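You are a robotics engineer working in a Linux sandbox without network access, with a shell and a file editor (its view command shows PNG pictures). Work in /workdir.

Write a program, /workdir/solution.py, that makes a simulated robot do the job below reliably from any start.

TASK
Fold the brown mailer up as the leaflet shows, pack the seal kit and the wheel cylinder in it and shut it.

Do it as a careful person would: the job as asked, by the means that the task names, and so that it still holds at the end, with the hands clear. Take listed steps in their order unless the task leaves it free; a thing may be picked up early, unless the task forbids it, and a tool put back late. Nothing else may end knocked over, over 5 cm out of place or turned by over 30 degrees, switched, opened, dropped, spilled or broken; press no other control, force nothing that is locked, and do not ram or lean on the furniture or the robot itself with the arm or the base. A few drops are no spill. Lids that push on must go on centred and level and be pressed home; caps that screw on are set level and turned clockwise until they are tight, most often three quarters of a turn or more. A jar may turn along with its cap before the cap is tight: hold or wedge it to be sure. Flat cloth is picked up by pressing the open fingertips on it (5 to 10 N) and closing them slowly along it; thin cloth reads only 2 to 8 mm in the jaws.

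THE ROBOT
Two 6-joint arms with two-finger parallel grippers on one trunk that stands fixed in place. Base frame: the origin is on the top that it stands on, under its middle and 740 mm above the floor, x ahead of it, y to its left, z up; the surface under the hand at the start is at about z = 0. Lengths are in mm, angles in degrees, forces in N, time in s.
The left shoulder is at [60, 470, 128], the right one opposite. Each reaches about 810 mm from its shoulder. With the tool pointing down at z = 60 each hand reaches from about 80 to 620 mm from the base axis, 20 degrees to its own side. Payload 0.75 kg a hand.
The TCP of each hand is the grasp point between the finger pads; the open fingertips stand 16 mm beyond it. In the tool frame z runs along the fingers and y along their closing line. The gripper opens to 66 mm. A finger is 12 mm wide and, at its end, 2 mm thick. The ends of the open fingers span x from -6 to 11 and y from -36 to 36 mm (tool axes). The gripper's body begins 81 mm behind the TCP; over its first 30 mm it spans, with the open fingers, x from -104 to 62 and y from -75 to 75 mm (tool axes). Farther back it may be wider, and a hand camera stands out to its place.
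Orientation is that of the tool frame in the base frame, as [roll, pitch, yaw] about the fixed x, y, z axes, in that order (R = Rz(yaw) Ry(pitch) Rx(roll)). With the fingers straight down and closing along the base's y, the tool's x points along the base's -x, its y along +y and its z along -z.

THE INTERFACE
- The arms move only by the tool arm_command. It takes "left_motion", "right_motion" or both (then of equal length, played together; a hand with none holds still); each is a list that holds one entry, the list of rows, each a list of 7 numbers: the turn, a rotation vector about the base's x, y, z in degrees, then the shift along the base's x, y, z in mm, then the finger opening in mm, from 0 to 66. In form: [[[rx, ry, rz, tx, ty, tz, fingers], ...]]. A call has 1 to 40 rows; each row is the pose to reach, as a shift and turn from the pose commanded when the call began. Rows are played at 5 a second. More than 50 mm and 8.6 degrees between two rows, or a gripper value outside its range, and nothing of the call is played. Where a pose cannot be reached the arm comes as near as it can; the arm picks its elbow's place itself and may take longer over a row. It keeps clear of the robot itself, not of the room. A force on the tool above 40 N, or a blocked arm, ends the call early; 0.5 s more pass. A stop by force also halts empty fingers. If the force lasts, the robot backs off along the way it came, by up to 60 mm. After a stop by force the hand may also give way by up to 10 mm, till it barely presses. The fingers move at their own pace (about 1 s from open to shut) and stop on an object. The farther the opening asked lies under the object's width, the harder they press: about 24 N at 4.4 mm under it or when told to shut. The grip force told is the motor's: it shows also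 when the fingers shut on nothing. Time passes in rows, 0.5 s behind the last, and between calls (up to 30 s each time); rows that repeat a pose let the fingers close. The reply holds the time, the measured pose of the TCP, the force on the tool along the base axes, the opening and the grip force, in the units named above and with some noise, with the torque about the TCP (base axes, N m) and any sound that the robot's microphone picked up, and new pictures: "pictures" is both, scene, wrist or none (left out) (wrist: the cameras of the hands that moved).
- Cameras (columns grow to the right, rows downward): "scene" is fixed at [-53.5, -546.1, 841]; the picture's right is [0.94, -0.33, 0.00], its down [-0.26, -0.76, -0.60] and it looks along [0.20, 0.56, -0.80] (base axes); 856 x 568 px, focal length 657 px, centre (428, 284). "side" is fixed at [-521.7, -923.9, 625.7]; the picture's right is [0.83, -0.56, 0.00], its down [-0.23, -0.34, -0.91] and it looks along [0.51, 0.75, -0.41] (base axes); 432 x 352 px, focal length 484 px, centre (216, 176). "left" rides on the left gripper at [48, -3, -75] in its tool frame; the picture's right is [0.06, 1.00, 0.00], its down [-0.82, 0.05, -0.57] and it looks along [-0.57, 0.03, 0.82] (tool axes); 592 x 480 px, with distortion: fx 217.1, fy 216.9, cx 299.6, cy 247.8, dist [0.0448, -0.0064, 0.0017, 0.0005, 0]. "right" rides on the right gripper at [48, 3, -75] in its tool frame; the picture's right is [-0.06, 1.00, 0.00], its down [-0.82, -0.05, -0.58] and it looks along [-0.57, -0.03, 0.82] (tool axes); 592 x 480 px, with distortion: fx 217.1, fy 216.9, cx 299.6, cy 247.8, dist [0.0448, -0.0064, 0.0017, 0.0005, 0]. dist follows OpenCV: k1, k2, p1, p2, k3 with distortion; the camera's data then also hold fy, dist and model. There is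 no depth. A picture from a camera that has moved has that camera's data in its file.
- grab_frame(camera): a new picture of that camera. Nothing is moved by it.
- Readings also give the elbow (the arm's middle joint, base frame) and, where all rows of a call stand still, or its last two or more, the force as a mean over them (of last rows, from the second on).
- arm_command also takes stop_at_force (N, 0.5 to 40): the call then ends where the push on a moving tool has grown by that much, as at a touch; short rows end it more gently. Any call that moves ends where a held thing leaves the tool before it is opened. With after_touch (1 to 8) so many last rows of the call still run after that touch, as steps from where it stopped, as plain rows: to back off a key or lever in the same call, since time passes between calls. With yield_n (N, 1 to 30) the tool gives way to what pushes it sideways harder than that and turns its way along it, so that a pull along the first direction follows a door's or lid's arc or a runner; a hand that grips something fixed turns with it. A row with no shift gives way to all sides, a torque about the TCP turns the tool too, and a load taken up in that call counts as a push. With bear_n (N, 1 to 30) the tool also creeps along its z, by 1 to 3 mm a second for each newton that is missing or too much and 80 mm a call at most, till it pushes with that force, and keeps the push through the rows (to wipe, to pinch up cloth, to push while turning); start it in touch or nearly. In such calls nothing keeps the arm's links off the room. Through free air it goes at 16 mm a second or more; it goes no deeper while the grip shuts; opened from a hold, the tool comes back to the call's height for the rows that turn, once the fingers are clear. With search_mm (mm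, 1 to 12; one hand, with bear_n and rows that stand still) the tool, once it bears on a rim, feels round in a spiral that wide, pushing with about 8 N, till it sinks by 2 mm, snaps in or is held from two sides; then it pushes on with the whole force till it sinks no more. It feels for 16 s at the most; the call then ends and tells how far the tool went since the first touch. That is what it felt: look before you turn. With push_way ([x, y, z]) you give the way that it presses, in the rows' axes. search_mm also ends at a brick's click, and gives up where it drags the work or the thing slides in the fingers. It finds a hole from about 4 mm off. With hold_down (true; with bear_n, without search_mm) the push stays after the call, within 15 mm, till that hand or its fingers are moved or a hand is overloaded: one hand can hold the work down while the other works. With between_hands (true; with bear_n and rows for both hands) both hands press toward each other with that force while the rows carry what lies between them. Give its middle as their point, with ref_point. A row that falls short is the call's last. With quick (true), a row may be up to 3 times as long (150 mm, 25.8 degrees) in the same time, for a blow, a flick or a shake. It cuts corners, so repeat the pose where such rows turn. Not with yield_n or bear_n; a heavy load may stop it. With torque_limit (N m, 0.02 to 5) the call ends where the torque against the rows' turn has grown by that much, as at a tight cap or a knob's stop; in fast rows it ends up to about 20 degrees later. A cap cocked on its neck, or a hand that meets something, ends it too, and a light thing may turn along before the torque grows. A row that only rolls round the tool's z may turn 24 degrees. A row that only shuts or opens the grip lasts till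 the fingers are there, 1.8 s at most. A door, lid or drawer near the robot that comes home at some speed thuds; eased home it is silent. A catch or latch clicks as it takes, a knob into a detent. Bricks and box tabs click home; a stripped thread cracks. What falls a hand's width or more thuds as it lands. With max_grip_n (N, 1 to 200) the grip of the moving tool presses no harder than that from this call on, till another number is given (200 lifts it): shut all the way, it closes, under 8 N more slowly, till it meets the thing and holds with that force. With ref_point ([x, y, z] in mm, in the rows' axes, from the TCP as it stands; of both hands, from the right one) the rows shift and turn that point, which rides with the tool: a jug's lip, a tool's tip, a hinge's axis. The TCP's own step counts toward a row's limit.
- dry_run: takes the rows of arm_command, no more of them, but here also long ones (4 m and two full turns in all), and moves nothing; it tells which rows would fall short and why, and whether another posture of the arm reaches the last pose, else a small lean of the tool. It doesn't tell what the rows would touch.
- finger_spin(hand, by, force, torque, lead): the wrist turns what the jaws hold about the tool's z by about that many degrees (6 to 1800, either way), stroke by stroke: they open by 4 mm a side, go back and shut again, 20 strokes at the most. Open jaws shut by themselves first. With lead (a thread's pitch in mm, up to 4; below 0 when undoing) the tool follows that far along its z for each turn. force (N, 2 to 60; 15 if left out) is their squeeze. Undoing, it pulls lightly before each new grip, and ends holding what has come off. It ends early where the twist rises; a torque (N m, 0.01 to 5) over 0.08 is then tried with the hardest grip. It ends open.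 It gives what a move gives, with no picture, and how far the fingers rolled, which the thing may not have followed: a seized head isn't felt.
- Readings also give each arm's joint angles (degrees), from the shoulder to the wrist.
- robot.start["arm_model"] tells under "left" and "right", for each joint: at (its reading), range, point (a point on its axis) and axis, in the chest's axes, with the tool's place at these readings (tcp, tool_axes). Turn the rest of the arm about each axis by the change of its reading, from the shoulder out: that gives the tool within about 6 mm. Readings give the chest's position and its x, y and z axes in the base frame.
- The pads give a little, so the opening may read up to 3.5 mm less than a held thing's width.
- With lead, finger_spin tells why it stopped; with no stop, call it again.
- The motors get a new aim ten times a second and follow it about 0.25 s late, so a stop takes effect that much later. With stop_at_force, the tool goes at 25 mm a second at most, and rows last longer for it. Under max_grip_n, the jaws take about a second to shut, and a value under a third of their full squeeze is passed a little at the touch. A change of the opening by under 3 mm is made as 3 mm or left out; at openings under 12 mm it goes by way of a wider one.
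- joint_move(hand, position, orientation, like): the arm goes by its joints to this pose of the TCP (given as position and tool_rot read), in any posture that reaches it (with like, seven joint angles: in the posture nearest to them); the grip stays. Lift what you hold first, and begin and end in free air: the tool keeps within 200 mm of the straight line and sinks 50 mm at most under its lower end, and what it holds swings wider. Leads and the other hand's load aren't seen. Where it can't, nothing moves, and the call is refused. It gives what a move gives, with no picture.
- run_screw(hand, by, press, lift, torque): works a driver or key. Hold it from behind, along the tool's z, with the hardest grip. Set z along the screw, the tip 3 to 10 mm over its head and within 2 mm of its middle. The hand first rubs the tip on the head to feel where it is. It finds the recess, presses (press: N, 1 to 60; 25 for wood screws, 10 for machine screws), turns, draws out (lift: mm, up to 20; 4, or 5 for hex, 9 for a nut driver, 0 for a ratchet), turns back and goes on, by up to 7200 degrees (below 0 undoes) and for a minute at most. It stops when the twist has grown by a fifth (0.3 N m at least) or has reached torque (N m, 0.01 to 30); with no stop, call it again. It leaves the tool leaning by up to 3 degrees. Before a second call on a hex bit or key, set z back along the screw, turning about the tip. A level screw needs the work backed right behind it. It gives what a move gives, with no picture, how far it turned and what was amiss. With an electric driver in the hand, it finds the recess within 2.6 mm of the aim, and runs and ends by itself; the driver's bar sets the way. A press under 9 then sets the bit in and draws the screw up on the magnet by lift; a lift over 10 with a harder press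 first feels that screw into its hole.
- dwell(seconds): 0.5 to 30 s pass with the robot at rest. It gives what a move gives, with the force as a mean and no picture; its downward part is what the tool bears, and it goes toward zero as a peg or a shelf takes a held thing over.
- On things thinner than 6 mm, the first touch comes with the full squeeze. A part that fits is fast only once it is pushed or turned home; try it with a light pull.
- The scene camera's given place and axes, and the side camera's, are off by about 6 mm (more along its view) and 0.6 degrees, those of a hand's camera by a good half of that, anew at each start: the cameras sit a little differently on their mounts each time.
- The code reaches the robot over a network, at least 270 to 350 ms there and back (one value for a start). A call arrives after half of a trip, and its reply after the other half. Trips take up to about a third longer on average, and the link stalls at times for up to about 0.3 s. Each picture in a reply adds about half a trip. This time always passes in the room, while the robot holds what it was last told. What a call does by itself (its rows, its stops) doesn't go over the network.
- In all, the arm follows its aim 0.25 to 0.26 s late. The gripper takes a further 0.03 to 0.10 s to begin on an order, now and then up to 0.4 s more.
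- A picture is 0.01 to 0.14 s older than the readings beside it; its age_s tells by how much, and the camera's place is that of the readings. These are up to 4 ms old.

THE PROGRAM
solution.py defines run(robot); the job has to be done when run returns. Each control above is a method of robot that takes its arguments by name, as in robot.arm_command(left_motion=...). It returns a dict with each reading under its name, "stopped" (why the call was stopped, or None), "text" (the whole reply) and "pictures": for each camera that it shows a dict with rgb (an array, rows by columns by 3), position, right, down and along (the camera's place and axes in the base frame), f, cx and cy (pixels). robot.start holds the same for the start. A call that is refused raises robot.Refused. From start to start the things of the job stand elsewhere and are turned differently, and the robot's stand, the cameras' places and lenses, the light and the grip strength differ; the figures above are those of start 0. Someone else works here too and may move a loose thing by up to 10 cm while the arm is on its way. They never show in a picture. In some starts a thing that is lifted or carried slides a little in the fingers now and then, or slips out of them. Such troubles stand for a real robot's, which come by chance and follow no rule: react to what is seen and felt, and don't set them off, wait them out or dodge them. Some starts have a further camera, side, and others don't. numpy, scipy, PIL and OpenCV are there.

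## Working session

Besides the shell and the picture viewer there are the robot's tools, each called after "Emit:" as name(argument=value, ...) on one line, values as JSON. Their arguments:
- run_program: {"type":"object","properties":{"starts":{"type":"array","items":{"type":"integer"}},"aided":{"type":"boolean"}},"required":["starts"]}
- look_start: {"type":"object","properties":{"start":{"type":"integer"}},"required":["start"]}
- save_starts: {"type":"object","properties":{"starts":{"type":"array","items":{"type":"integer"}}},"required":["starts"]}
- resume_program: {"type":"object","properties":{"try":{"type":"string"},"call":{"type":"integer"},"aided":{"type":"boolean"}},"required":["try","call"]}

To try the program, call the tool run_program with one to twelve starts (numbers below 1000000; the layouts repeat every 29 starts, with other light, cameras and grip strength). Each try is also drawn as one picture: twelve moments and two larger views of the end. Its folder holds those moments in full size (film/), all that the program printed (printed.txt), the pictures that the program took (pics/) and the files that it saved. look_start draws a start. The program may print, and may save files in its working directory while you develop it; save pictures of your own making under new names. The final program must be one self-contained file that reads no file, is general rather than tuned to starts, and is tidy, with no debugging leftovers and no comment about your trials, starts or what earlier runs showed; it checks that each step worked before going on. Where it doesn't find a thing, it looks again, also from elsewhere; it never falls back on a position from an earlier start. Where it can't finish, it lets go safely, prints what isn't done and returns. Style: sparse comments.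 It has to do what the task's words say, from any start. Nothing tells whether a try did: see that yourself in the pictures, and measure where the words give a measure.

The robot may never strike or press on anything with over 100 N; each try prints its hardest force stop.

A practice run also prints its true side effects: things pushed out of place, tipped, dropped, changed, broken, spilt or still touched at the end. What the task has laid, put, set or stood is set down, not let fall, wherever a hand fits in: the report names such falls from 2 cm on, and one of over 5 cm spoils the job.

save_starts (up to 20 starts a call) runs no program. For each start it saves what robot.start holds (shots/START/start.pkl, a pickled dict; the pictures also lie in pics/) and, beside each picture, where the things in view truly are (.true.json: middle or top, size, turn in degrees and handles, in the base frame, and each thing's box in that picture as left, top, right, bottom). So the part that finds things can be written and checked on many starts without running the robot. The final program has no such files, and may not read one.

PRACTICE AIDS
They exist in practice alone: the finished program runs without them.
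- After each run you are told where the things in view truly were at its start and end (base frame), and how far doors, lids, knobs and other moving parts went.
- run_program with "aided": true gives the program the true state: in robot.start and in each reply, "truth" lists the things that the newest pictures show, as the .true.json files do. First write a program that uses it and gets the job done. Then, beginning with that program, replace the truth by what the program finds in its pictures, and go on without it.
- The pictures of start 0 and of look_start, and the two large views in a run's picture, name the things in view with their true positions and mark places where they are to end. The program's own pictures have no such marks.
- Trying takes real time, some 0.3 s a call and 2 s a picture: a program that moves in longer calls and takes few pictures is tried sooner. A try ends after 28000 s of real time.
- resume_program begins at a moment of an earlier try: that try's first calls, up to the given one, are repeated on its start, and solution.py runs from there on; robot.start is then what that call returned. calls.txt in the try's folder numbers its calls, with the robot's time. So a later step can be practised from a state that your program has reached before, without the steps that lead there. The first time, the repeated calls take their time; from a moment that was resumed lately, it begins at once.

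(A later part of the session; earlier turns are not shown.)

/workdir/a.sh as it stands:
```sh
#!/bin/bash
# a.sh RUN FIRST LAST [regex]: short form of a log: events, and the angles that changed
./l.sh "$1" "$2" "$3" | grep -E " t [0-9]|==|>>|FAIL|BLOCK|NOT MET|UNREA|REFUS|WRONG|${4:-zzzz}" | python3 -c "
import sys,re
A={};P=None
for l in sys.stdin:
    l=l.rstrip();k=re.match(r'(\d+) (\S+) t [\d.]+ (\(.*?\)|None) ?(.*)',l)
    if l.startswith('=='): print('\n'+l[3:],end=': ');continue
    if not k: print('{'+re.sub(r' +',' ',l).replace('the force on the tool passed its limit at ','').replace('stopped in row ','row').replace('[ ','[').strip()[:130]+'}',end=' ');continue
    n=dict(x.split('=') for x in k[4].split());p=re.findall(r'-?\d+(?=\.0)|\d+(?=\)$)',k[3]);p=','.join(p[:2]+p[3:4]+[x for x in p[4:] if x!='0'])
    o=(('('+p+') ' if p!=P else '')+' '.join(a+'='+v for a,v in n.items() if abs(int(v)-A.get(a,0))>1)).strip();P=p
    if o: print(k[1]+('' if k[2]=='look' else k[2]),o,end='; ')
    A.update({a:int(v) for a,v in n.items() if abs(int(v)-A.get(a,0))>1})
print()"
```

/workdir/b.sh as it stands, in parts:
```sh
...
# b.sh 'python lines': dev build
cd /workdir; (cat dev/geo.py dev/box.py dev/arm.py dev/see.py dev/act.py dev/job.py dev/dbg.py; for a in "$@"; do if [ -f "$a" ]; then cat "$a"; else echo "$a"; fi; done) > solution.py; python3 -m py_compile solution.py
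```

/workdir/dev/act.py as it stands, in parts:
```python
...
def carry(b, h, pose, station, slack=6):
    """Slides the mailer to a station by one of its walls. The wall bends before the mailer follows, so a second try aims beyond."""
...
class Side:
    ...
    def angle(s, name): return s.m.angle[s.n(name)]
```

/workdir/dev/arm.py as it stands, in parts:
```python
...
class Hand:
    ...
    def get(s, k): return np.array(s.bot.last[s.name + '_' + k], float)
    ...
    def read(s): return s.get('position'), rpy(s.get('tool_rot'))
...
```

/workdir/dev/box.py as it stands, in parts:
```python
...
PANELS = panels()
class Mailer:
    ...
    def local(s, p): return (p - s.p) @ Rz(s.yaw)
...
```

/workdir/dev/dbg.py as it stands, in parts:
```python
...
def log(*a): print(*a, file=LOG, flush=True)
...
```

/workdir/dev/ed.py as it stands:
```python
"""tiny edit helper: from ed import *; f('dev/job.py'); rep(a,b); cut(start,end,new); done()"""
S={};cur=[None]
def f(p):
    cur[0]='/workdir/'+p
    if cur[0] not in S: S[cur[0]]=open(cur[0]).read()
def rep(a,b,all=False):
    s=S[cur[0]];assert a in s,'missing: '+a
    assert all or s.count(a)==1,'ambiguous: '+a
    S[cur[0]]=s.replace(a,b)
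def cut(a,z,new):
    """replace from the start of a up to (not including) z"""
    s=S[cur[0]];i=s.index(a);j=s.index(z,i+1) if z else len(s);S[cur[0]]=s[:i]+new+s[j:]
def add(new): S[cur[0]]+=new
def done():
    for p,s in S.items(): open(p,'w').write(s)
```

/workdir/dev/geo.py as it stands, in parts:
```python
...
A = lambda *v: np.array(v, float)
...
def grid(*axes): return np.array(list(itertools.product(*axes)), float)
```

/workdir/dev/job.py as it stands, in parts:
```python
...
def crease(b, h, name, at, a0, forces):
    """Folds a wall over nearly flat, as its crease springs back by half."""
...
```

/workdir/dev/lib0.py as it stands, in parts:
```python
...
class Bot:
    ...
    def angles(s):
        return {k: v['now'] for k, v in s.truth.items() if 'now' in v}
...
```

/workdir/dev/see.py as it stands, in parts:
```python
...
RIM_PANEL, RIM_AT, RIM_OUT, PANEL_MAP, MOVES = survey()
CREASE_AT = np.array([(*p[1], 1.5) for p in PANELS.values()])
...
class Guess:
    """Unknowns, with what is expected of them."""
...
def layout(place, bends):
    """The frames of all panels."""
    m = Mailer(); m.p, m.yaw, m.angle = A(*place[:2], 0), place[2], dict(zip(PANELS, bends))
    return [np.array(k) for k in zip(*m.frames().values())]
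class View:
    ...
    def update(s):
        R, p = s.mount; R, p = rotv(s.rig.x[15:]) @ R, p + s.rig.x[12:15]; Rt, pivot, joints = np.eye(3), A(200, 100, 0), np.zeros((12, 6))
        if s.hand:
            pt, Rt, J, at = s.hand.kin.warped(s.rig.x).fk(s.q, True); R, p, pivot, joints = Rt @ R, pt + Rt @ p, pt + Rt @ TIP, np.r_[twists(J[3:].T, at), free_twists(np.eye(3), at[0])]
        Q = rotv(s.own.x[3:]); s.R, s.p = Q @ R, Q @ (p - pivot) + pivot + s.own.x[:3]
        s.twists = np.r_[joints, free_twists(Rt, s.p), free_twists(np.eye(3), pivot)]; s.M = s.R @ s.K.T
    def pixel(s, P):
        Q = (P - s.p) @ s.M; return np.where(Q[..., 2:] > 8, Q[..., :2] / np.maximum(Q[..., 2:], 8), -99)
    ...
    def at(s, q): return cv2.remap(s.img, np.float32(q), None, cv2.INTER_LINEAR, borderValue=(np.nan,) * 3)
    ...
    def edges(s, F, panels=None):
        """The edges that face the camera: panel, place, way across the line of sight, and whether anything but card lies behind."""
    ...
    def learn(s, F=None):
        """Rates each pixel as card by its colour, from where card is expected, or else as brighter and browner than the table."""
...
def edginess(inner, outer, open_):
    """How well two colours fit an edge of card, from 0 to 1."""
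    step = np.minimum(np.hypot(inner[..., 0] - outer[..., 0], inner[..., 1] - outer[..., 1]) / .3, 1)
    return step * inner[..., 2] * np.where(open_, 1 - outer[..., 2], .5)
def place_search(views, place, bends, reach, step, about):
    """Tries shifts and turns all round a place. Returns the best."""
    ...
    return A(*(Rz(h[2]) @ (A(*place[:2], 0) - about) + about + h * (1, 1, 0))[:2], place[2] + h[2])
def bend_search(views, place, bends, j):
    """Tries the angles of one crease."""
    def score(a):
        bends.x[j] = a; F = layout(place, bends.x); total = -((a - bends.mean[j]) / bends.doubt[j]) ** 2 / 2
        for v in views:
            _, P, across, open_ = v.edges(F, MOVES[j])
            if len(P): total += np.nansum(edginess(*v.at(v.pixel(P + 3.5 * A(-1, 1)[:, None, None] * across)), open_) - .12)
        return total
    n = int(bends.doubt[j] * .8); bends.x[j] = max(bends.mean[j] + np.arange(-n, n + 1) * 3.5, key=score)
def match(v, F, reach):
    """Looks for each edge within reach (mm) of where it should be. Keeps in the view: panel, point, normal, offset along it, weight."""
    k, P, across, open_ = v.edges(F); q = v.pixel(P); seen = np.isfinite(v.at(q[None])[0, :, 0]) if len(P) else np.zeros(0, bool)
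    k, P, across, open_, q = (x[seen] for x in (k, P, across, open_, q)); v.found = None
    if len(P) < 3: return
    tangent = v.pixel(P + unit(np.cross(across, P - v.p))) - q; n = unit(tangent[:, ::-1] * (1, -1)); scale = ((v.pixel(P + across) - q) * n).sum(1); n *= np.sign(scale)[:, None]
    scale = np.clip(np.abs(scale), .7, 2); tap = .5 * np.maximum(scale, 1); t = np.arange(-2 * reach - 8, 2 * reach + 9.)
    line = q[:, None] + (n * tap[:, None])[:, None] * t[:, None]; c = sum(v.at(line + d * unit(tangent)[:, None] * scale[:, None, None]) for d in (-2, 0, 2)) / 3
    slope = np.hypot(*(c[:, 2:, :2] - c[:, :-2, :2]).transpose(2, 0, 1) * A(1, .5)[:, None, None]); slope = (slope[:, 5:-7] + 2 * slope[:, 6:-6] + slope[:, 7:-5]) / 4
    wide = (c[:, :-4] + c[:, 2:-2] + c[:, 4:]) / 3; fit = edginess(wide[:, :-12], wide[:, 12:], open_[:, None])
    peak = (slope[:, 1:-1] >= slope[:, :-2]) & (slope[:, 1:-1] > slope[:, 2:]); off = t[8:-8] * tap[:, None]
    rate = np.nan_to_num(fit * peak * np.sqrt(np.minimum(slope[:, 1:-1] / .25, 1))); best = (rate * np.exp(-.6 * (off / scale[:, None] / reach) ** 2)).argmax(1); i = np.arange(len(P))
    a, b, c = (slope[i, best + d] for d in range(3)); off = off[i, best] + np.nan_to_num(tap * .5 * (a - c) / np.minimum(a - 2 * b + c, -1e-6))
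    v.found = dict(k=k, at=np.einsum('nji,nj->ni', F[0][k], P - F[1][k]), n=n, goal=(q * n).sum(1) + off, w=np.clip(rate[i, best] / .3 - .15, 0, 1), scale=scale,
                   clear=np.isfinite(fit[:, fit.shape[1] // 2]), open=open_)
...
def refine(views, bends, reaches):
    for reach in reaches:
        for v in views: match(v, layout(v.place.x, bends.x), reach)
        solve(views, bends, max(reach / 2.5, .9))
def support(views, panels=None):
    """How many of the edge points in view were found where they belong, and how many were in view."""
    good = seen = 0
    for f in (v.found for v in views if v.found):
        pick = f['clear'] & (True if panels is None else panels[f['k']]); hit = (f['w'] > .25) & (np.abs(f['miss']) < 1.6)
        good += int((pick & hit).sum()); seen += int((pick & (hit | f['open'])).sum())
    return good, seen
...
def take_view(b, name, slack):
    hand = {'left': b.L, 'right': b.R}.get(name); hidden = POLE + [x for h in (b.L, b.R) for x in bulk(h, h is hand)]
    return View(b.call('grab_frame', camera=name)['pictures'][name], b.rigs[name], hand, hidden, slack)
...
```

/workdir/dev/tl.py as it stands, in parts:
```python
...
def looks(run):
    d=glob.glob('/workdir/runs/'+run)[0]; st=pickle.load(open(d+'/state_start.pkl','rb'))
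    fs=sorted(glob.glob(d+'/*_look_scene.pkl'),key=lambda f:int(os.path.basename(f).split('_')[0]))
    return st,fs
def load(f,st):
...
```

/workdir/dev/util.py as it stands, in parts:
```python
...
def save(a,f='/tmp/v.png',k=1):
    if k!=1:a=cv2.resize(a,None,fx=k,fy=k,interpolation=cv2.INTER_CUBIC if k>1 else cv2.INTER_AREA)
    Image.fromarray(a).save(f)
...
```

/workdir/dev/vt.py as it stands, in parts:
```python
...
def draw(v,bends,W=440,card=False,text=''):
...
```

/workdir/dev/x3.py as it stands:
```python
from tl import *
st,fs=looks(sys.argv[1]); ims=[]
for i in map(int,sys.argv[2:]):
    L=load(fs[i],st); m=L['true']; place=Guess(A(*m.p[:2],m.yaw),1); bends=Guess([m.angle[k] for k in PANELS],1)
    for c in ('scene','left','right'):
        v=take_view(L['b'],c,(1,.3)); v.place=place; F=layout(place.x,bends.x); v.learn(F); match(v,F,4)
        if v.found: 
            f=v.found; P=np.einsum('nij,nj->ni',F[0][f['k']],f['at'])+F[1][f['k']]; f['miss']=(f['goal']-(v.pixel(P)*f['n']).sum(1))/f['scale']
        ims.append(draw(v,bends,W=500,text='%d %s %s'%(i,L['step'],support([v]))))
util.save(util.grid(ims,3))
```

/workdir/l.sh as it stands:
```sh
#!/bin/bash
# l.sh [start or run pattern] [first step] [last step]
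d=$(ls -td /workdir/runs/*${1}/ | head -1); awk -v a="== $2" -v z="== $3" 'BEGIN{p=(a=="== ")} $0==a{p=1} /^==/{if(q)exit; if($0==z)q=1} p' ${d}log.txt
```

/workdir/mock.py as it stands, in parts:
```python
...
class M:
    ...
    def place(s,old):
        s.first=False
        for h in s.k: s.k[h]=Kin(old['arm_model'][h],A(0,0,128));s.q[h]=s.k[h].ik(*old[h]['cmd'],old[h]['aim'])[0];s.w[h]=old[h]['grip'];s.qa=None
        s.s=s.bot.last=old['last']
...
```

View /tmp/v.png

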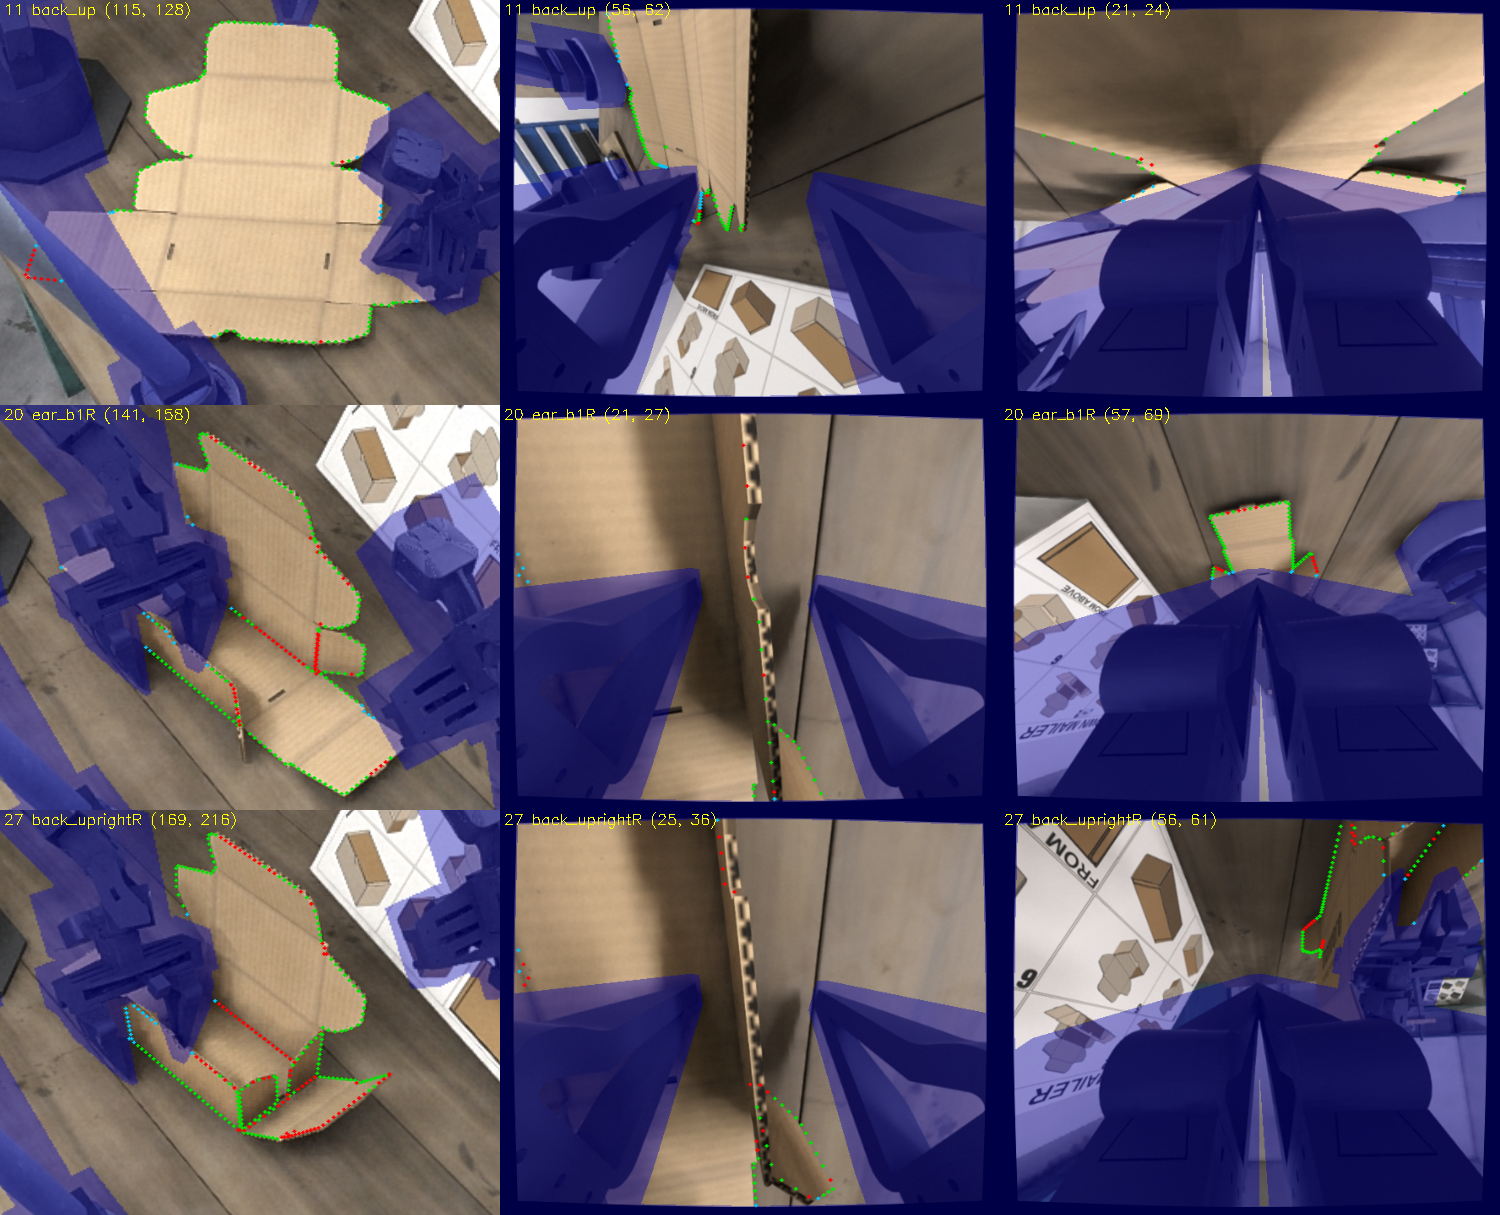

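```bash
cd /workdir/dev; cat > track.py <<'E'
SLACK = dict(scene=(1., .15), left=(1., .3), right=(1., .3))
def track(views, place, bends, before, wide):
    """Fits pose and creases to the views, beginning with what is expected. before holds the former angles."""
    for v in views: v.place = place; v.learn(layout(place.x, bends.x)) if not wide else v.learn()
    about = lambda: A(*place.x[:2], 0)
    if wide:
        place.x = place_search(views, place.x, bends.x, wide, (8, 3), about())
        for v in views: v.learn(layout(place.x, bends.x))
    place.x = place_search(views, place.x, bends.x, (12, 4), (4, 2), about())
    for j in np.flatnonzero(bends.doubt > 5): bend_search(views, place.x, bends, j, before[j])
    refine(views, bends, (7, 4))
    for v in views: v.learn(layout(place.x, bends.x))
    refine(views, bends, (3,))
def look(b, doubt=12, place=None, was=None, **expect):
    m = b.box; views = [take_view(b, name, slack) for name, slack in SLACK.items()]; before = A(*m.angle.values()); m.angle.update(expect)
    bends = Guess(list(m.angle.values()), [doubt if k in expect else 3 for k in PANELS]); now = A(*m.p[:2], m.yaw); wide = None
    if place is not None: now = was * .15 + place * .85; wide = 20 + .3 * np.linalg.norm((place - was)[:2]), 6 + .3 * abs(place[2] - was[2])
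    spot = Guess(now, (20, 20, 8) if wide else (6, 6, 3)); track(views, spot, bends, before, wide)
    m.p, m.yaw = A(*spot.x[:2], 0), spot.x[2]; m.angle.update(zip(PANELS, bends.x)); return views, bends
E
python3 - <<'E'
from ed import *
f('dev/see.py')
rep('def bend_search(views, place, bends, j):','def bend_search(views, place, bends, j, before):')
rep("n = int(bends.doubt[j] * .8); bends.x[j] = max(bends.mean[j] + np.arange(-n, n + 1) * 3.5, key=score)","lo, hi = sorted((before, bends.mean[j])); bends.x[j] = max(np.arange(lo - 2 * bends.doubt[j], hi + 2 * bends.doubt[j], 3.5), key=score)")
rep("total = -((a - bends.mean[j]) / bends.doubt[j]) ** 2 / 2","total = -1.5 * np.log1p(((a - bends.mean[j]) / bends.doubt[j]) ** 2)")
done()
E
cat > tt.py <<'E'
"""tt.py RUNS... : closed-loop tracker test. env V=1 verbose, I=3,4 draw these looks, OPEN=1 prior from truth"""
from tl import *
exec(compile(open('/workdir/dev/track.py').read(),'track.py','exec'))
cv2.setNumThreads(1)
DRAW=[int(i) for i in os.environ.get('I','').split(',') if i]; ims=[]; V=os.environ.get('V')
def one(run):
    st,fs=looks(run); dp=np.zeros(3); da=dict.fromkeys(PANELS,0.); out=[]; rows=[]; carry={}; t0=time.process_time()
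    for i,f in enumerate(fs):
        if DRAW and i>max(DRAW): break
        L=load(f,st); b=L['b']; m=b.box; vars(m).update(copy.deepcopy(L['prior'])); T=L['true']; a=L['args']
        if carry: b.rigs=carry['rigs']; vars(b).update(carry['bot'])
        m.p=m.p+A(*dp[:2],0); m.yaw+=dp[2]
        for k in PANELS: m.angle[k]+=da[k]
        if a.get('was') is not None: a['was']=a['was']+dp
        b.seated={e for e in 'LR' if T.angle['inner'+e]>80 and T.angle['top'+e]>77 and T.angle['outer'+e]>85}
        views,bends=look(b,**a); carry=dict(rigs=b.rigs,bot={k:v for k,v in vars(b).items() if k in('tones',)})
        e=A(*T.local(m.p)[:2],m.yaw-T.yaw); d={k:m.angle[k]-T.angle[k] for k in PANELS}; known={k for k in PANELS if 'now' in L['T'].get(k,{})}
        if not os.environ.get('OPEN'): dp=A(*(m.p-T.p)[:2],m.yaw-T.yaw); da=d
        rows.append((L['step'],e,{k:d[k] for k in known}))
        bad={k:'%.0f/%.0f'%(m.angle[k],T.angle[k]) for k in known if abs(d[k])>(3 if k in('front','back') else 12 if k[:3] in('top','inn') else 6)}
        if V or bad or np.abs(e).max()>2.5: out.append('%d %s %s %s %s'%(i,L['step'],e,support(views),' '.join(k+'='+v for k,v in sorted(bad.items()))))
        if i in DRAW: ims.extend(draw(v,bends,W=int(os.environ.get('W',500)),card=bool(os.environ.get('C')),text='%d %s %s'%(i,L['step'],support([v]))) for v in views[:3])
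    return run,out,rows,(time.process_time()-t0)/max(1,len(rows))
runs=[os.path.basename(d) for p in sys.argv[1:] for d in sorted(glob.glob('/workdir/runs/'+p))]
if DRAW: R=[one(r) for r in runs]; util.save(util.grid(ims,3))
else:
    from multiprocessing import Pool
    R=Pool(2).map(one,runs,1)
rows=[x for r in R for x in r[2]]
for run,out,rr,t in R:
    print('==',run,len(rr),'looks, %.2f s each, %d flagged'%(t,len(out)))
    for l in (out if not DRAW else [l for l in out if int(l.split()[0]) in DRAW])[:int(os.environ.get('N',12))]: print('  ',l)
E=np.abs([r[1] for r in rows]); print('pose p50',np.percentile(E,50,0),'p95',np.percentile(E,95,0),'max',E.max(0))
print(' '.join('%s %.1f/%.1f/%.0f'%(k,*np.percentile(np.abs(x),(50,95,100))) for k in PANELS for x in [[r[2][k] for r in rows if k in r[2]]] if x))
E
time N=60 python3 tt.py 080_start58 080_start51
```

```text
== 080_start58 57 looks, 0.31 s each, 11 flagged
   19 hold_left [-0.4 -0.3 -0.3] (359, 412) front=88/85
   21 ear_b1R [ 1.3 -3.3 -0.5] (267, 323) 
   30 side_overR [ 1.  -0.8  0.1] (158, 187) outerR=98/90
   31 lid_backR [ 0.3 -1.1  0.3] (180, 206) outerR=98/90
   32 cross [ 0.3 -0.9 -0.1] (282, 311) outerR=97/90
   33 cross [-0.5 -0.6 -0.4] (247, 288) outerR=98/90
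   36 hold_right [-0.3 -0.7 -0.5] (233, 263) front=92/89
   39 ear_fL [-0.9 -0.6  0.2] (256, 277) bearL=82/66 front=92/89
   47 pack [-0.6 -1.  -0.7] (153, 164) back=94/89
   49 wingR [-0.2 -0.1 -0.1] (235, 246) front=93/89
   56 close [ 0.2 -0.1 -0.3] (285, 312) wingR=71/95
== 080_start51 75 looks, 0.31 s each, 48 flagged
   4 turn1 [-11.3  15.4   7.7] (20, 181) 
   5 turn1 [-4.1 91.2 28.6] (11, 254) 
   6 turn1 [-6.9 98.6 35.1] (6, 186) bearR=-0/6
   7 turn1 [-10.3  99.1  36.1] (7, 182) bearR=-0/6
   8 turn1 [-0.1  0.7 -0.7] (75, 105) front=-1/18
   9 turn1 [-0.4  0.4 -0.6] (109, 147) front=0/18
   18 flips [-1.7  0.  -0.2] (150, 169) front=2/18
   19 flips [-1.5  0.1 -0.9] (142, 157) front=3/18
   22 back_up [-0.4  0.4 -0.5] (167, 200) front=2/18
   23 back_up [-0.2  0.7 -0.6] (183, 258) front=0/18
   24 back_over [-1.5  0.9 -0.9] (256, 294) front=-2/18
   25 turn2 [-2.3  0.5  0.3] (319, 395) front=1/18
   31 hold_left [-1.1 -1.1 -0.6] (334, 355) front=88/85
   32 hold_left [-1.1 -0.7 -0.6] (318, 330) front=88/85
   35 ear_b1R [-1.3 -3.2 -0.9] (231, 274) 
   41 side_upR [-1.3  0.2 -0.7] (271, 339) outerR=55/38
   42 front_uprightR [-0.8 -1.1 -0.6] (91, 116) outerR=55/38
   43 front_uprightR [ 0.7 -0.8 -0.2] (126, 160) fearR=87/74 front=82/85 outerR=59/28
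   44 front_uprightR [-3.2  0.4 -0.7] (107, 151) fearR=87/76 outerR=59/27
   45 back_uprightR [-2.3 -1.3 -0.6] (231, 274) fearR=84/76 outerR=59/27
   46 back_uprightR [-1.7 -1.6 -0.6] (223, 266) outerR=61/28
   47 side_overR [-0.9 -1.  -0.5] (129, 136) front=86/83
   48 side_overR [-0.7 -1.2 -0.4] (157, 196) bearR=102/90 fearR=107/90 front=85/81 outerR=98/90
   49 lid_backR [ 4.5 -0.1 -0.5] (129, 156) back=87/81 bearR=103/90 fearR=107/89 lid=-20/-14 outerR=98/90
   50 cross [-0.4 -1.9  0.2] (336, 384) bearR=104/90 fearR=107/89 outerR=98/90
   51 cross [-1.3 -1.4 -0.6] (285, 312) bearR=104/89 fearR=106/89 outerR=98/90
   53 flip_left [-1.4 -1.1  0.1] (366, 409) fearR=106/89
   54 hold_right [-2.7 -1.1 -0.3] (261, 289) bearR=104/89 fearR=105/89
   55 ear_b1L [-2.4 -1.2 -0.2] (275, 296) bearR=104/89 fearR=104/89
   56 ear_b2L [-2.2 -1.8 -0.3] (251, 267) bearR=105/89 fearR=104/89
   57 ear_b2L [-1.9 -1.2 -0.3] (259, 272) bearR=105/89 fearR=104/89
   58 ear_fL [-2.1 -1.7  0. ] (251, 288) bearR=105/89 fearR=102/90 front=87/81
   59 side_upL [-1.6 -1.6 -0. ] (356, 395) bearR=106/89 fearR=103/90
   60 side_overL [-1.4 -1.  -0.1] (230, 247) bearR=108/89 fearR=102/90 front=85/82
   61 side_overL [-0.9 -1.4 -0.2] (182, 208) bearL=82/89 bearR=108/89 fearR=101/89 innerL=47/100 outerL=96/90 topL=9/79
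   62 leave [-1.7 -1.4 -0.7] (210, 220) bearR=108/89 fearR=101/89 topL=9/79
   63 pack [-1.5 -1.5 -0.3] (169, 186) bearL=79/89 bearR=107/89 fearR=101/89 innerL=46/100 outerL=97/90 topL=8/79
   64 pack [-2.  -1.1 -0.3] (188, 194) bearR=106/89 fearR=101/89 innerL=48/100 topL=10/79
   65 pack [-1.7 -0.7 -0.1] (130, 142) bearL=77/89 innerL=50/100 topL=11/79
   66 pack [-1.4 -0.6 -0.1] (138, 154) bearL=77/89 innerL=52/100 topL=13/79
   67 wingR [-1.7 -1.2 -0.4] (304, 332) bearL=80/89 innerL=50/100 outerL=96/90 topL=12/79
   68 wingR [-1.1 -1.3 -0.7] (184, 201) bearL=81/90 front=92/88 innerL=50/101 topL=11/79
   69 wingR [-1.7 -2.3 -0.2] (342, 361) bearL=81/90 innerL=49/101 topL=11/79
   70 wingL [-2.  -2.1 -0.5] (222, 244) bearR=102/90 fearR=101/90 topL=11/79
   71 wingL [-1.7 -2.4  0.3] (149, 169) bearR=102/90 fearR=101/90 innerL=50/100 topL=11/79
   72 wingL [-1.3 -3.7  0.6] (106, 195) bearL=82/90 bearR=103/90 fearR=101/90 lid=10/-6 topL=11/79 wingL=96/9
   73 wingL [-0.8 -2.2 -0.9] (152, 209) bearL=82/90 bearR=103/90 fearR=101/90 topL=12/79 wingL=94/8
   74 wingL [-0.1 -1.6 -0.9] (187, 221) bearL=83/90 bearR=103/90 fearR=101/90 topL=12/79 wingL=97/8
pose p50 [0.8 0.8 0.4] p95 [2.6 2.8 0.9] max [11.3 99.1 36.1]
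front 1.4/15.4/19 back 0.4/1.7/6 lid 0.8/3.4/16 tuck 0.5/2.7/5 fearL 1.1/2.9/4 bearL 0.6/8.5/17 wingL 0.4/4.0/88 outerL 0.3/5.6/8 topL 0.4/68.1/71 innerL 3.8/51.8/54 fearR 2.1/14.7/17 bearR 1.0/16.6/19 wingR 0.6/2.3/24 outerR 0.5/16.6/33 topR 1.0/6.9/10 innerR 0.9/8.1/11
real	0m24.481s
user	0m40.628s
sys	0m1.153s
```

```bash
cd /workdir/dev; python3 x3.py 080_start58 32 43 49
```

```text
(no output)
```

View /tmp/v.png

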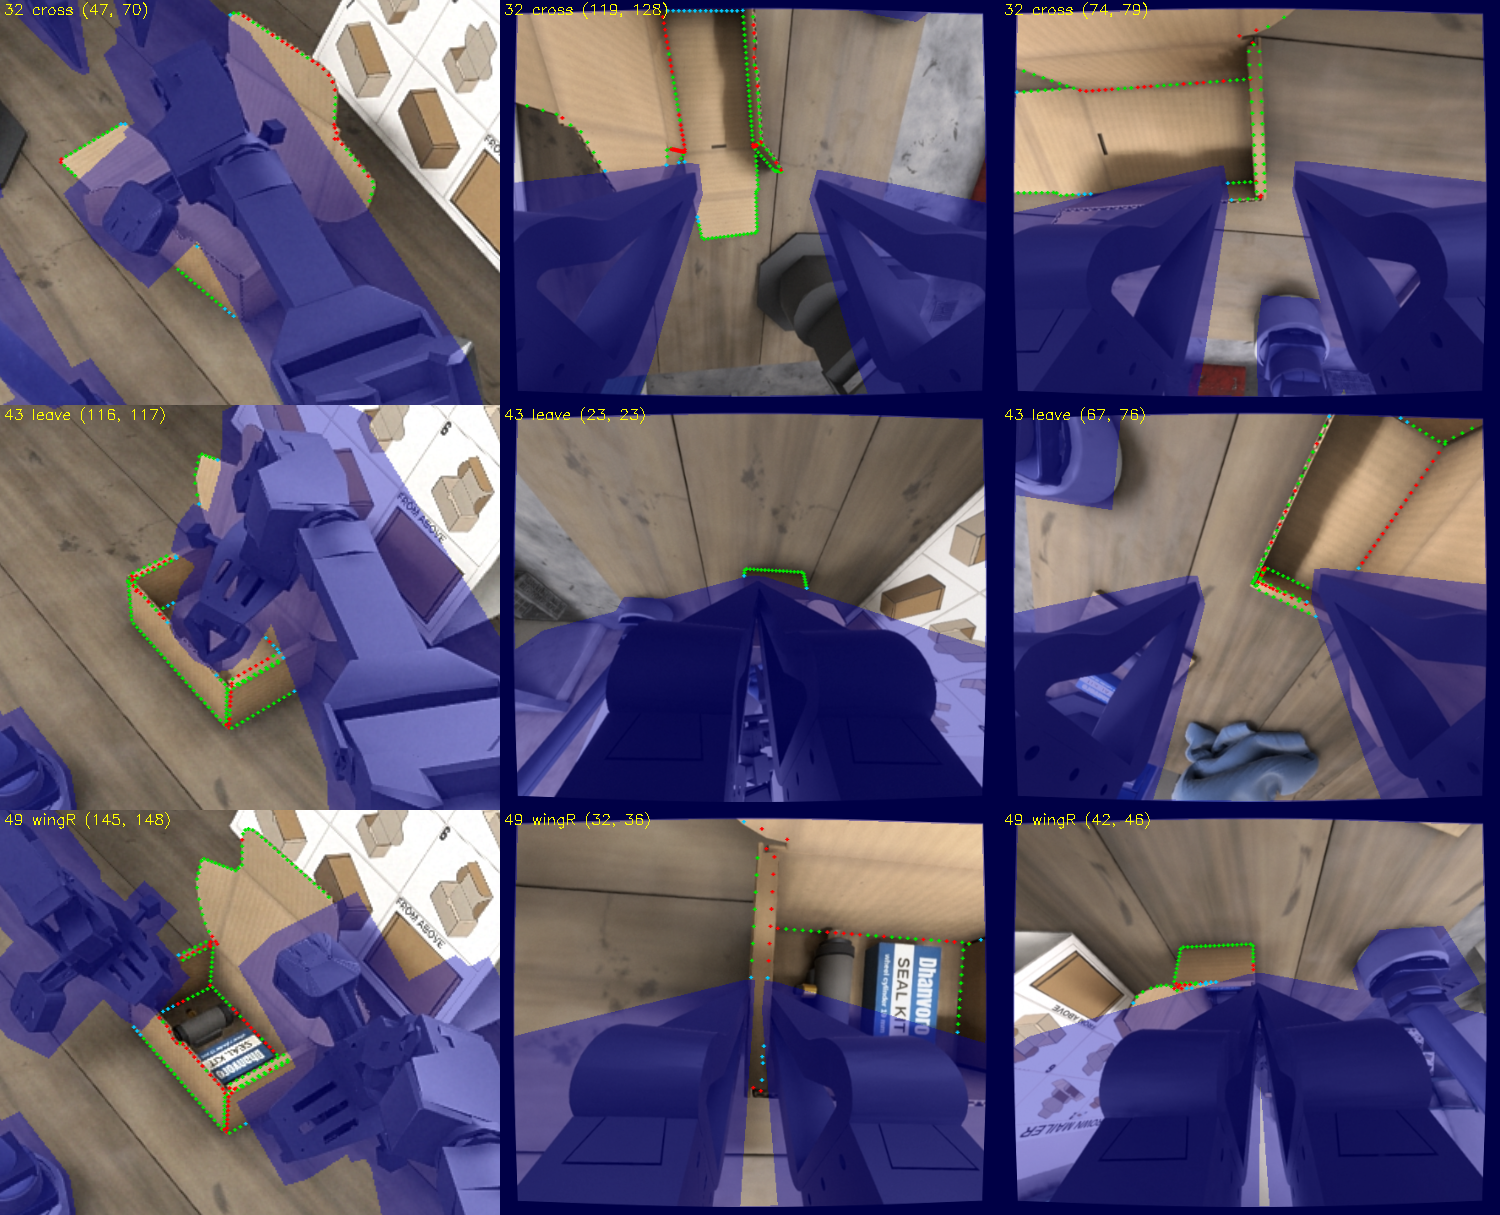

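```bash
cd /workdir/dev; python3 - <<'E'
import re,glob,collections
S=collections.Counter()
for f in glob.glob('/workdir/runs/0[78]*/log.txt'):
    for l in open(f):
        if ' look t ' in l:
            n={k:int(v) for k,v in re.findall(r'(\w+)=(-?\d+)',l)}
            for e in 'LR':
                if 'inner'+e in n or 'top'+e in n: S[(n.get('outer'+e,0)//8*8,n.get('top'+e,0)//4*4,n.get('inner'+e,0)//4*4)]+=1
print(sorted(S.items(),key=lambda x:x[0][::-1]))
E
cd ..; ./a.sh 080_start51 turn1 flips; ./a.sh 080_start51 ear_fR side_overR
```

```text
[((0, 72, 0), 2), ((0, 76, 0), 6), ((0, 80, 0), 25), ((88, 80, 0), 9), ((0, 0, 8), 19), ((0, 0, 12), 390), ((24, 0, 12), 2), ((32, 0, 12), 9), ((0, 0, 16), 6), ((32, 0, 16), 1), ((72, 4, 24), 1), ((72, 8, 24), 7), ((0, 0, 28), 1), ((72, 8, 28), 2), ((0, 0, 36), 2), ((0, 56, 36), 4), ((48, 56, 36), 1), ((0, 56, 40), 1), ((48, 56, 40), 1), ((64, 60, 40), 1), ((0, 0, 44), 1), ((48, 32, 80), 2), ((0, 36, 80), 1), ((40, 36, 80), 2), ((0, 80, 96), 7), ((88, 80, 96), 58), ((0, 76, 100), 5), ((88, 76, 100), 25), ((88, 80, 100), 17), ((88, 72, 104), 8), ((88, 76, 104), 1), ((88, 68, 108), 1), ((88, 68, 112), 2)]

turn1: 24 (73,192,21); 32 (105,188,37); 36 (112,177,39); 40 (117,174,42); 46 (134,165,33,9) bearR=-2 outerR=-2; 50 (143,78,13,16) back=-2 bearR=3; 54 (135,65,6,16) bearR=6; 58 (136,64,5,16) back=2; 66 (100,173,29) front=18 bearR=4; 72 (100,172,29); 84 (130,191,45); 88 (133,180,47); 94 (133,179,47); 106 (140,173,50); 110 (144,169,52); 116 (144,168,52); 
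flips: 136 (139,172,52) innerR=12; 155 (137,164,52) tuck=16; 

ear_fR: 371 (231,153,9) front=80 back=80 fearL=-37 bearL=-37 fearR=89 bearR=87 innerR=14; 
side_upR: 380 (232,150,9); {386 >> row2 (right hand): 44 N} {BLOCKED} 390blocked (232,149,9) outerR=2 innerR=11; 395 (233,149,9); {401 >> row4 (right hand): 40 N} {BLOCKED} 405blocked (234,150,9) outerR=5 topR=-3 innerR=7; 410 (234,149,9) outerR=3 innerR=12; 418up (235,149,10) tuck=18 outerR=80 topR=5 innerR=20; 422 (235,148,10) outerR=38 innerR=14; 
front_uprightR: 432 front=91; 442 front=85 fearR=74 outerR=28; 453 (235,147,10) fearR=76; 
back_uprightR: 464 (236,147,10) back=84; 475 back=89; 
side_overR: 482 front=83 fearR=87 outerR=79 topR=7 innerR=24; {487 >> row3 (right hand): the held thing left the tool} {489 >> row2 (right hand): the held thing left the tool} 495pinch (238,143,10) fearR=90 bearR=90 outerR=90 topR=71 innerR=110; 505 front=81 topR=75 innerR=104; 
```

```bash
cd /workdir/dev; cat > track.py <<'E'
SLACK = dict(scene=(1., .15), left=(1., .3), right=(1., .3))
SEATED = dict(outer=90, top=80, inner=99.5, fear=89.5, bear=89.5)
def stride(j):
    """The turn of a crease that moves the farthest edge by 6 mm."""
    return min(7, 340 / ((RIM_AT[MOVES[j, RIM_PANEL]] - CREASE_AT[j, :2]) @ list(PANELS.values())[j][2]).max())
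def rate(views, place, bends):
    """How well a shape fits the pictures, less how unlikely it is."""
    F = layout(place, bends.x); total = -1.5 * np.log1p(((bends.x - bends.mean) / bends.doubt) ** 2).sum()
    for v in views:
        _, P, across, open_ = v.edges(F)
        if len(P): total += np.nansum(edginess(*v.at(v.pixel(P + 3.2 * A(-1, 1)[:, None, None] * across)), open_) - np.where(open_, .35, .12))
    return total
def bend_search(views, place, bends, j, lo, hi):
    """Tries the angles of one crease. Returns how much the fit has gained."""
    def score(a): bends.x[j] = a; return rate(views, place, bends)
    angles = [bends.x[j], *np.arange(max(lo, -50), min(hi, 125), stride(j))]; scores = [score(a) for a in angles]
    bends.x[j] = angles[np.argmax(scores)]; return max(scores) - scores[0]
def fit(views, place, bends, before):
    """Fits pose and creases, from near the right place. Creases that may have moved are tried from their former angle to past the one expected."""
    place.x = place_search(views, place.x, bends.x, (12, 4), (4, 2), A(*place.x[:2], 0)); loose = np.flatnonzero(bends.doubt > 4.5); found = []
    for start in [bends.mean] + [before] * int((np.abs(before - bends.mean) > 20).sum() > 1):
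        bends.x = start.copy()
        for j in loose: bend_search(views, place.x, bends, j, min(before[j], bends.mean[j]) - 1.5 * bends.doubt[j], max(before[j], bends.mean[j]) + 1.5 * bends.doubt[j])
        found.append((rate(views, place.x, bends), bends.x))
    bends.x = max(found, key=lambda k: k[0])[1]
    for _ in range(2):
        bends.mean = np.where(np.abs(bends.x - bends.mean) > 2 * bends.doubt, bends.x, bends.mean); refine(views, bends, (6, 4))
        for v in views: v.learn(layout(place.x, bends.x))
        refine(views, bends, (3,)); gain = 0
        for j in np.flatnonzero(bends.doubt > 1):
            good, seen = support(views, MOVES[j])
            if seen - good > max(4, .35 * seen): gain += bend_search(views, place.x, bends, j, bends.x[j] - 35, bends.x[j] + 35)
        if gain < 1.5: break
    else: refine(views, bends, (5, 3))
    good, seen = support(views); return good / (seen + 10)
def look(b, doubt=12, place=None, was=None, **expect):
    m = b.box; views = [take_view(b, name, slack) for name, slack in SLACK.items()]; before = A(*m.angle.values())
    fixed = {k + end: a for end in b.seated for k, a in SEATED.items()}; mean = list({**m.angle, **expect, **fixed}.values()); now = A(*m.p[:2], m.yaw); best = 0,
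    spread = [.1 if k in fixed or k == 'base' else doubt if k in expect and k[:3] != 'top' else 3 for k in PANELS]; reaches = [None, ((45, 15), (8, 3)), ((150, 50), (15, 6))]
    if place is not None: now = was * .15 + place * .85; reaches[:2] = [((20 + .3 * np.linalg.norm((place - was)[:2]), 6 + .3 * abs(place[2] - was[2])), (8, 3))]
    for reach in reaches:
        bends, x = Guess(mean, spread), now
        for v in views: v.learn() if reach else v.learn(layout(x, mean))
        if reach:
            x = place_search(views, x, mean, *reach, A(*x[:2], 0))
            for v in views: v.learn(layout(x, mean))
        spot = Guess(x, (10, 10, 4))
        for v in views: v.place = spot; v.own.x = np.zeros(6); v.update()
        share = fit(views, spot, bends, before); best = max(best, (share, spot.x, bends.x), key=lambda k: k[0])
        if share > .68: break
    if best[0] > .4: m.p, m.yaw = A(*best[1][:2], 0), best[1][2]; m.angle.update(zip(PANELS, best[2]))
    return views, bends
E
python3 - <<'E'
from ed import *
f('dev/see.py')
cut('def bend_search(','def match(','')
done()
E
time N=60 python3 tt.py 080_start58 080_start51
```

```text
== 080_start58 57 looks, 0.36 s each, 4 flagged
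   19 hold_left [-0.5 -0.3 -0.3] (374, 418) front=88/85
   21 ear_b1R [ 1.  -2.9 -0.4] (284, 310) 
   39 ear_fL [-0.8 -0.3  0.3] (275, 292) bearL=87/66
   56 close [-0.1 -0.5 -0.3] (320, 338) wingR=89/95
== 080_start51 75 looks, 0.62 s each, 25 flagged
   4 turn1 [ 9.7  3.8 -0.5] (52, 143) outerR=15/-2
   5 turn1 [18.6 93.7 19.5] (42, 180) back=2/-2 outerR=15/-2
   6 turn1 [ 16.3 107.4  26.5] (45, 187) bearR=-0/6 outerR=15/-2
   7 turn1 [ 13.6 108.7  27.5] (47, 187) bearR=-0/6 outerR=15/-2
   8 turn1 [-5.2  2.8 -2.9] (82, 109) outerR=8/0
   31 hold_left [-1.2 -0.6 -0.7] (350, 371) front=88/85
   41 side_upR [-1.4  0.5 -0.8] (344, 388) outerR=31/38
   43 front_uprightR [-1.4 -1.9 -0.8] (212, 239) fearR=86/74
   47 side_overR [-1.2 -0.8 -0.8] (141, 150) fearR=78/87
   48 side_overR [-0.6 -1.3 -0.4] (159, 197) bearR=100/90 fearR=79/90 front=85/81 innerR=91/104 outerR=99/90 topR=89/75
   49 lid_backR [ 0.3 -0.6 -0.2] (178, 183) bearR=104/90 fearR=79/89 front=78/82 outerR=97/90 topR=91/75
   50 cross [-0.8 -1.2  0. ] (376, 403) bearR=106/90 fearR=80/89 innerR=91/104 outerR=96/90 topR=90/75
   51 cross [-1.4 -0.9 -0.6] (276, 306) bearR=106/89 fearR=82/89 innerR=91/104 outerR=96/90 topR=90/75
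   52 flip_left [-1.7 -1.3 -0.8] (336, 402) topR=90/75
   53 flip_left [-1.4 -1.1  0.1] (379, 419) fearR=81/89 topR=89/75
   54 hold_right [-2.  -0.6 -0.2] (257, 271) bearR=106/89 fearR=80/89 innerR=90/104 topR=90/75
   55 ear_b1L [-1.6 -0.9 -0.1] (258, 277) bearR=106/89 fearR=80/89 innerR=89/104 topR=90/76
   56 ear_b2L [-1.6 -1.8 -0.2] (232, 245) bearR=107/89 fearR=79/89 innerR=89/103 topR=90/76
   57 ear_b2L [-2.  -1.2 -0.4] (250, 266) bearR=107/89 fearR=79/89 innerR=90/103 topR=90/76
   58 ear_fL [-2.6 -1.3 -0.1] (298, 312) bearR=107/89 fearR=79/90 innerR=90/103 topR=89/76
   59 side_upL [-2.2 -1.2 -0.1] (390, 416) bearR=107/89 fearR=79/90 innerR=91/103 topR=88/76
   60 side_overL [-2.2 -0.9 -0.1] (244, 260) bearR=109/89 fearR=79/90
   72 wingL [-1.4 -3.   0.1] (226, 258) 
   73 wingL [-1.2 -2.9 -1.1] (231, 252) 
   74 wingL [-0.5 -2.6 -1. ] (225, 255) 
pose p50 [0.8 0.7 0.4] p95 [2.2 2.8 0.9] max [ 18.6 108.7  27.5]
front 1.1/2.8/4 back 0.4/1.5/4 lid 0.9/2.2/3 tuck 0.5/2.2/4 fearL 0.5/3.3/4 bearL 0.5/2.6/21 wingL 0.5/4.9/5 outerL 0.4/1.2/6 topL 0.5/2.0/6 innerL 0.7/1.9/6 fearR 0.7/10.8/12 bearR 0.5/16.9/19 wingR 0.7/2.7/6 outerR 0.4/7.8/17 topR 0.4/14.2/15 innerR 0.5/12.9/14
real	0m47.337s
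user	1m6.390s
sys	0m1.276s
```

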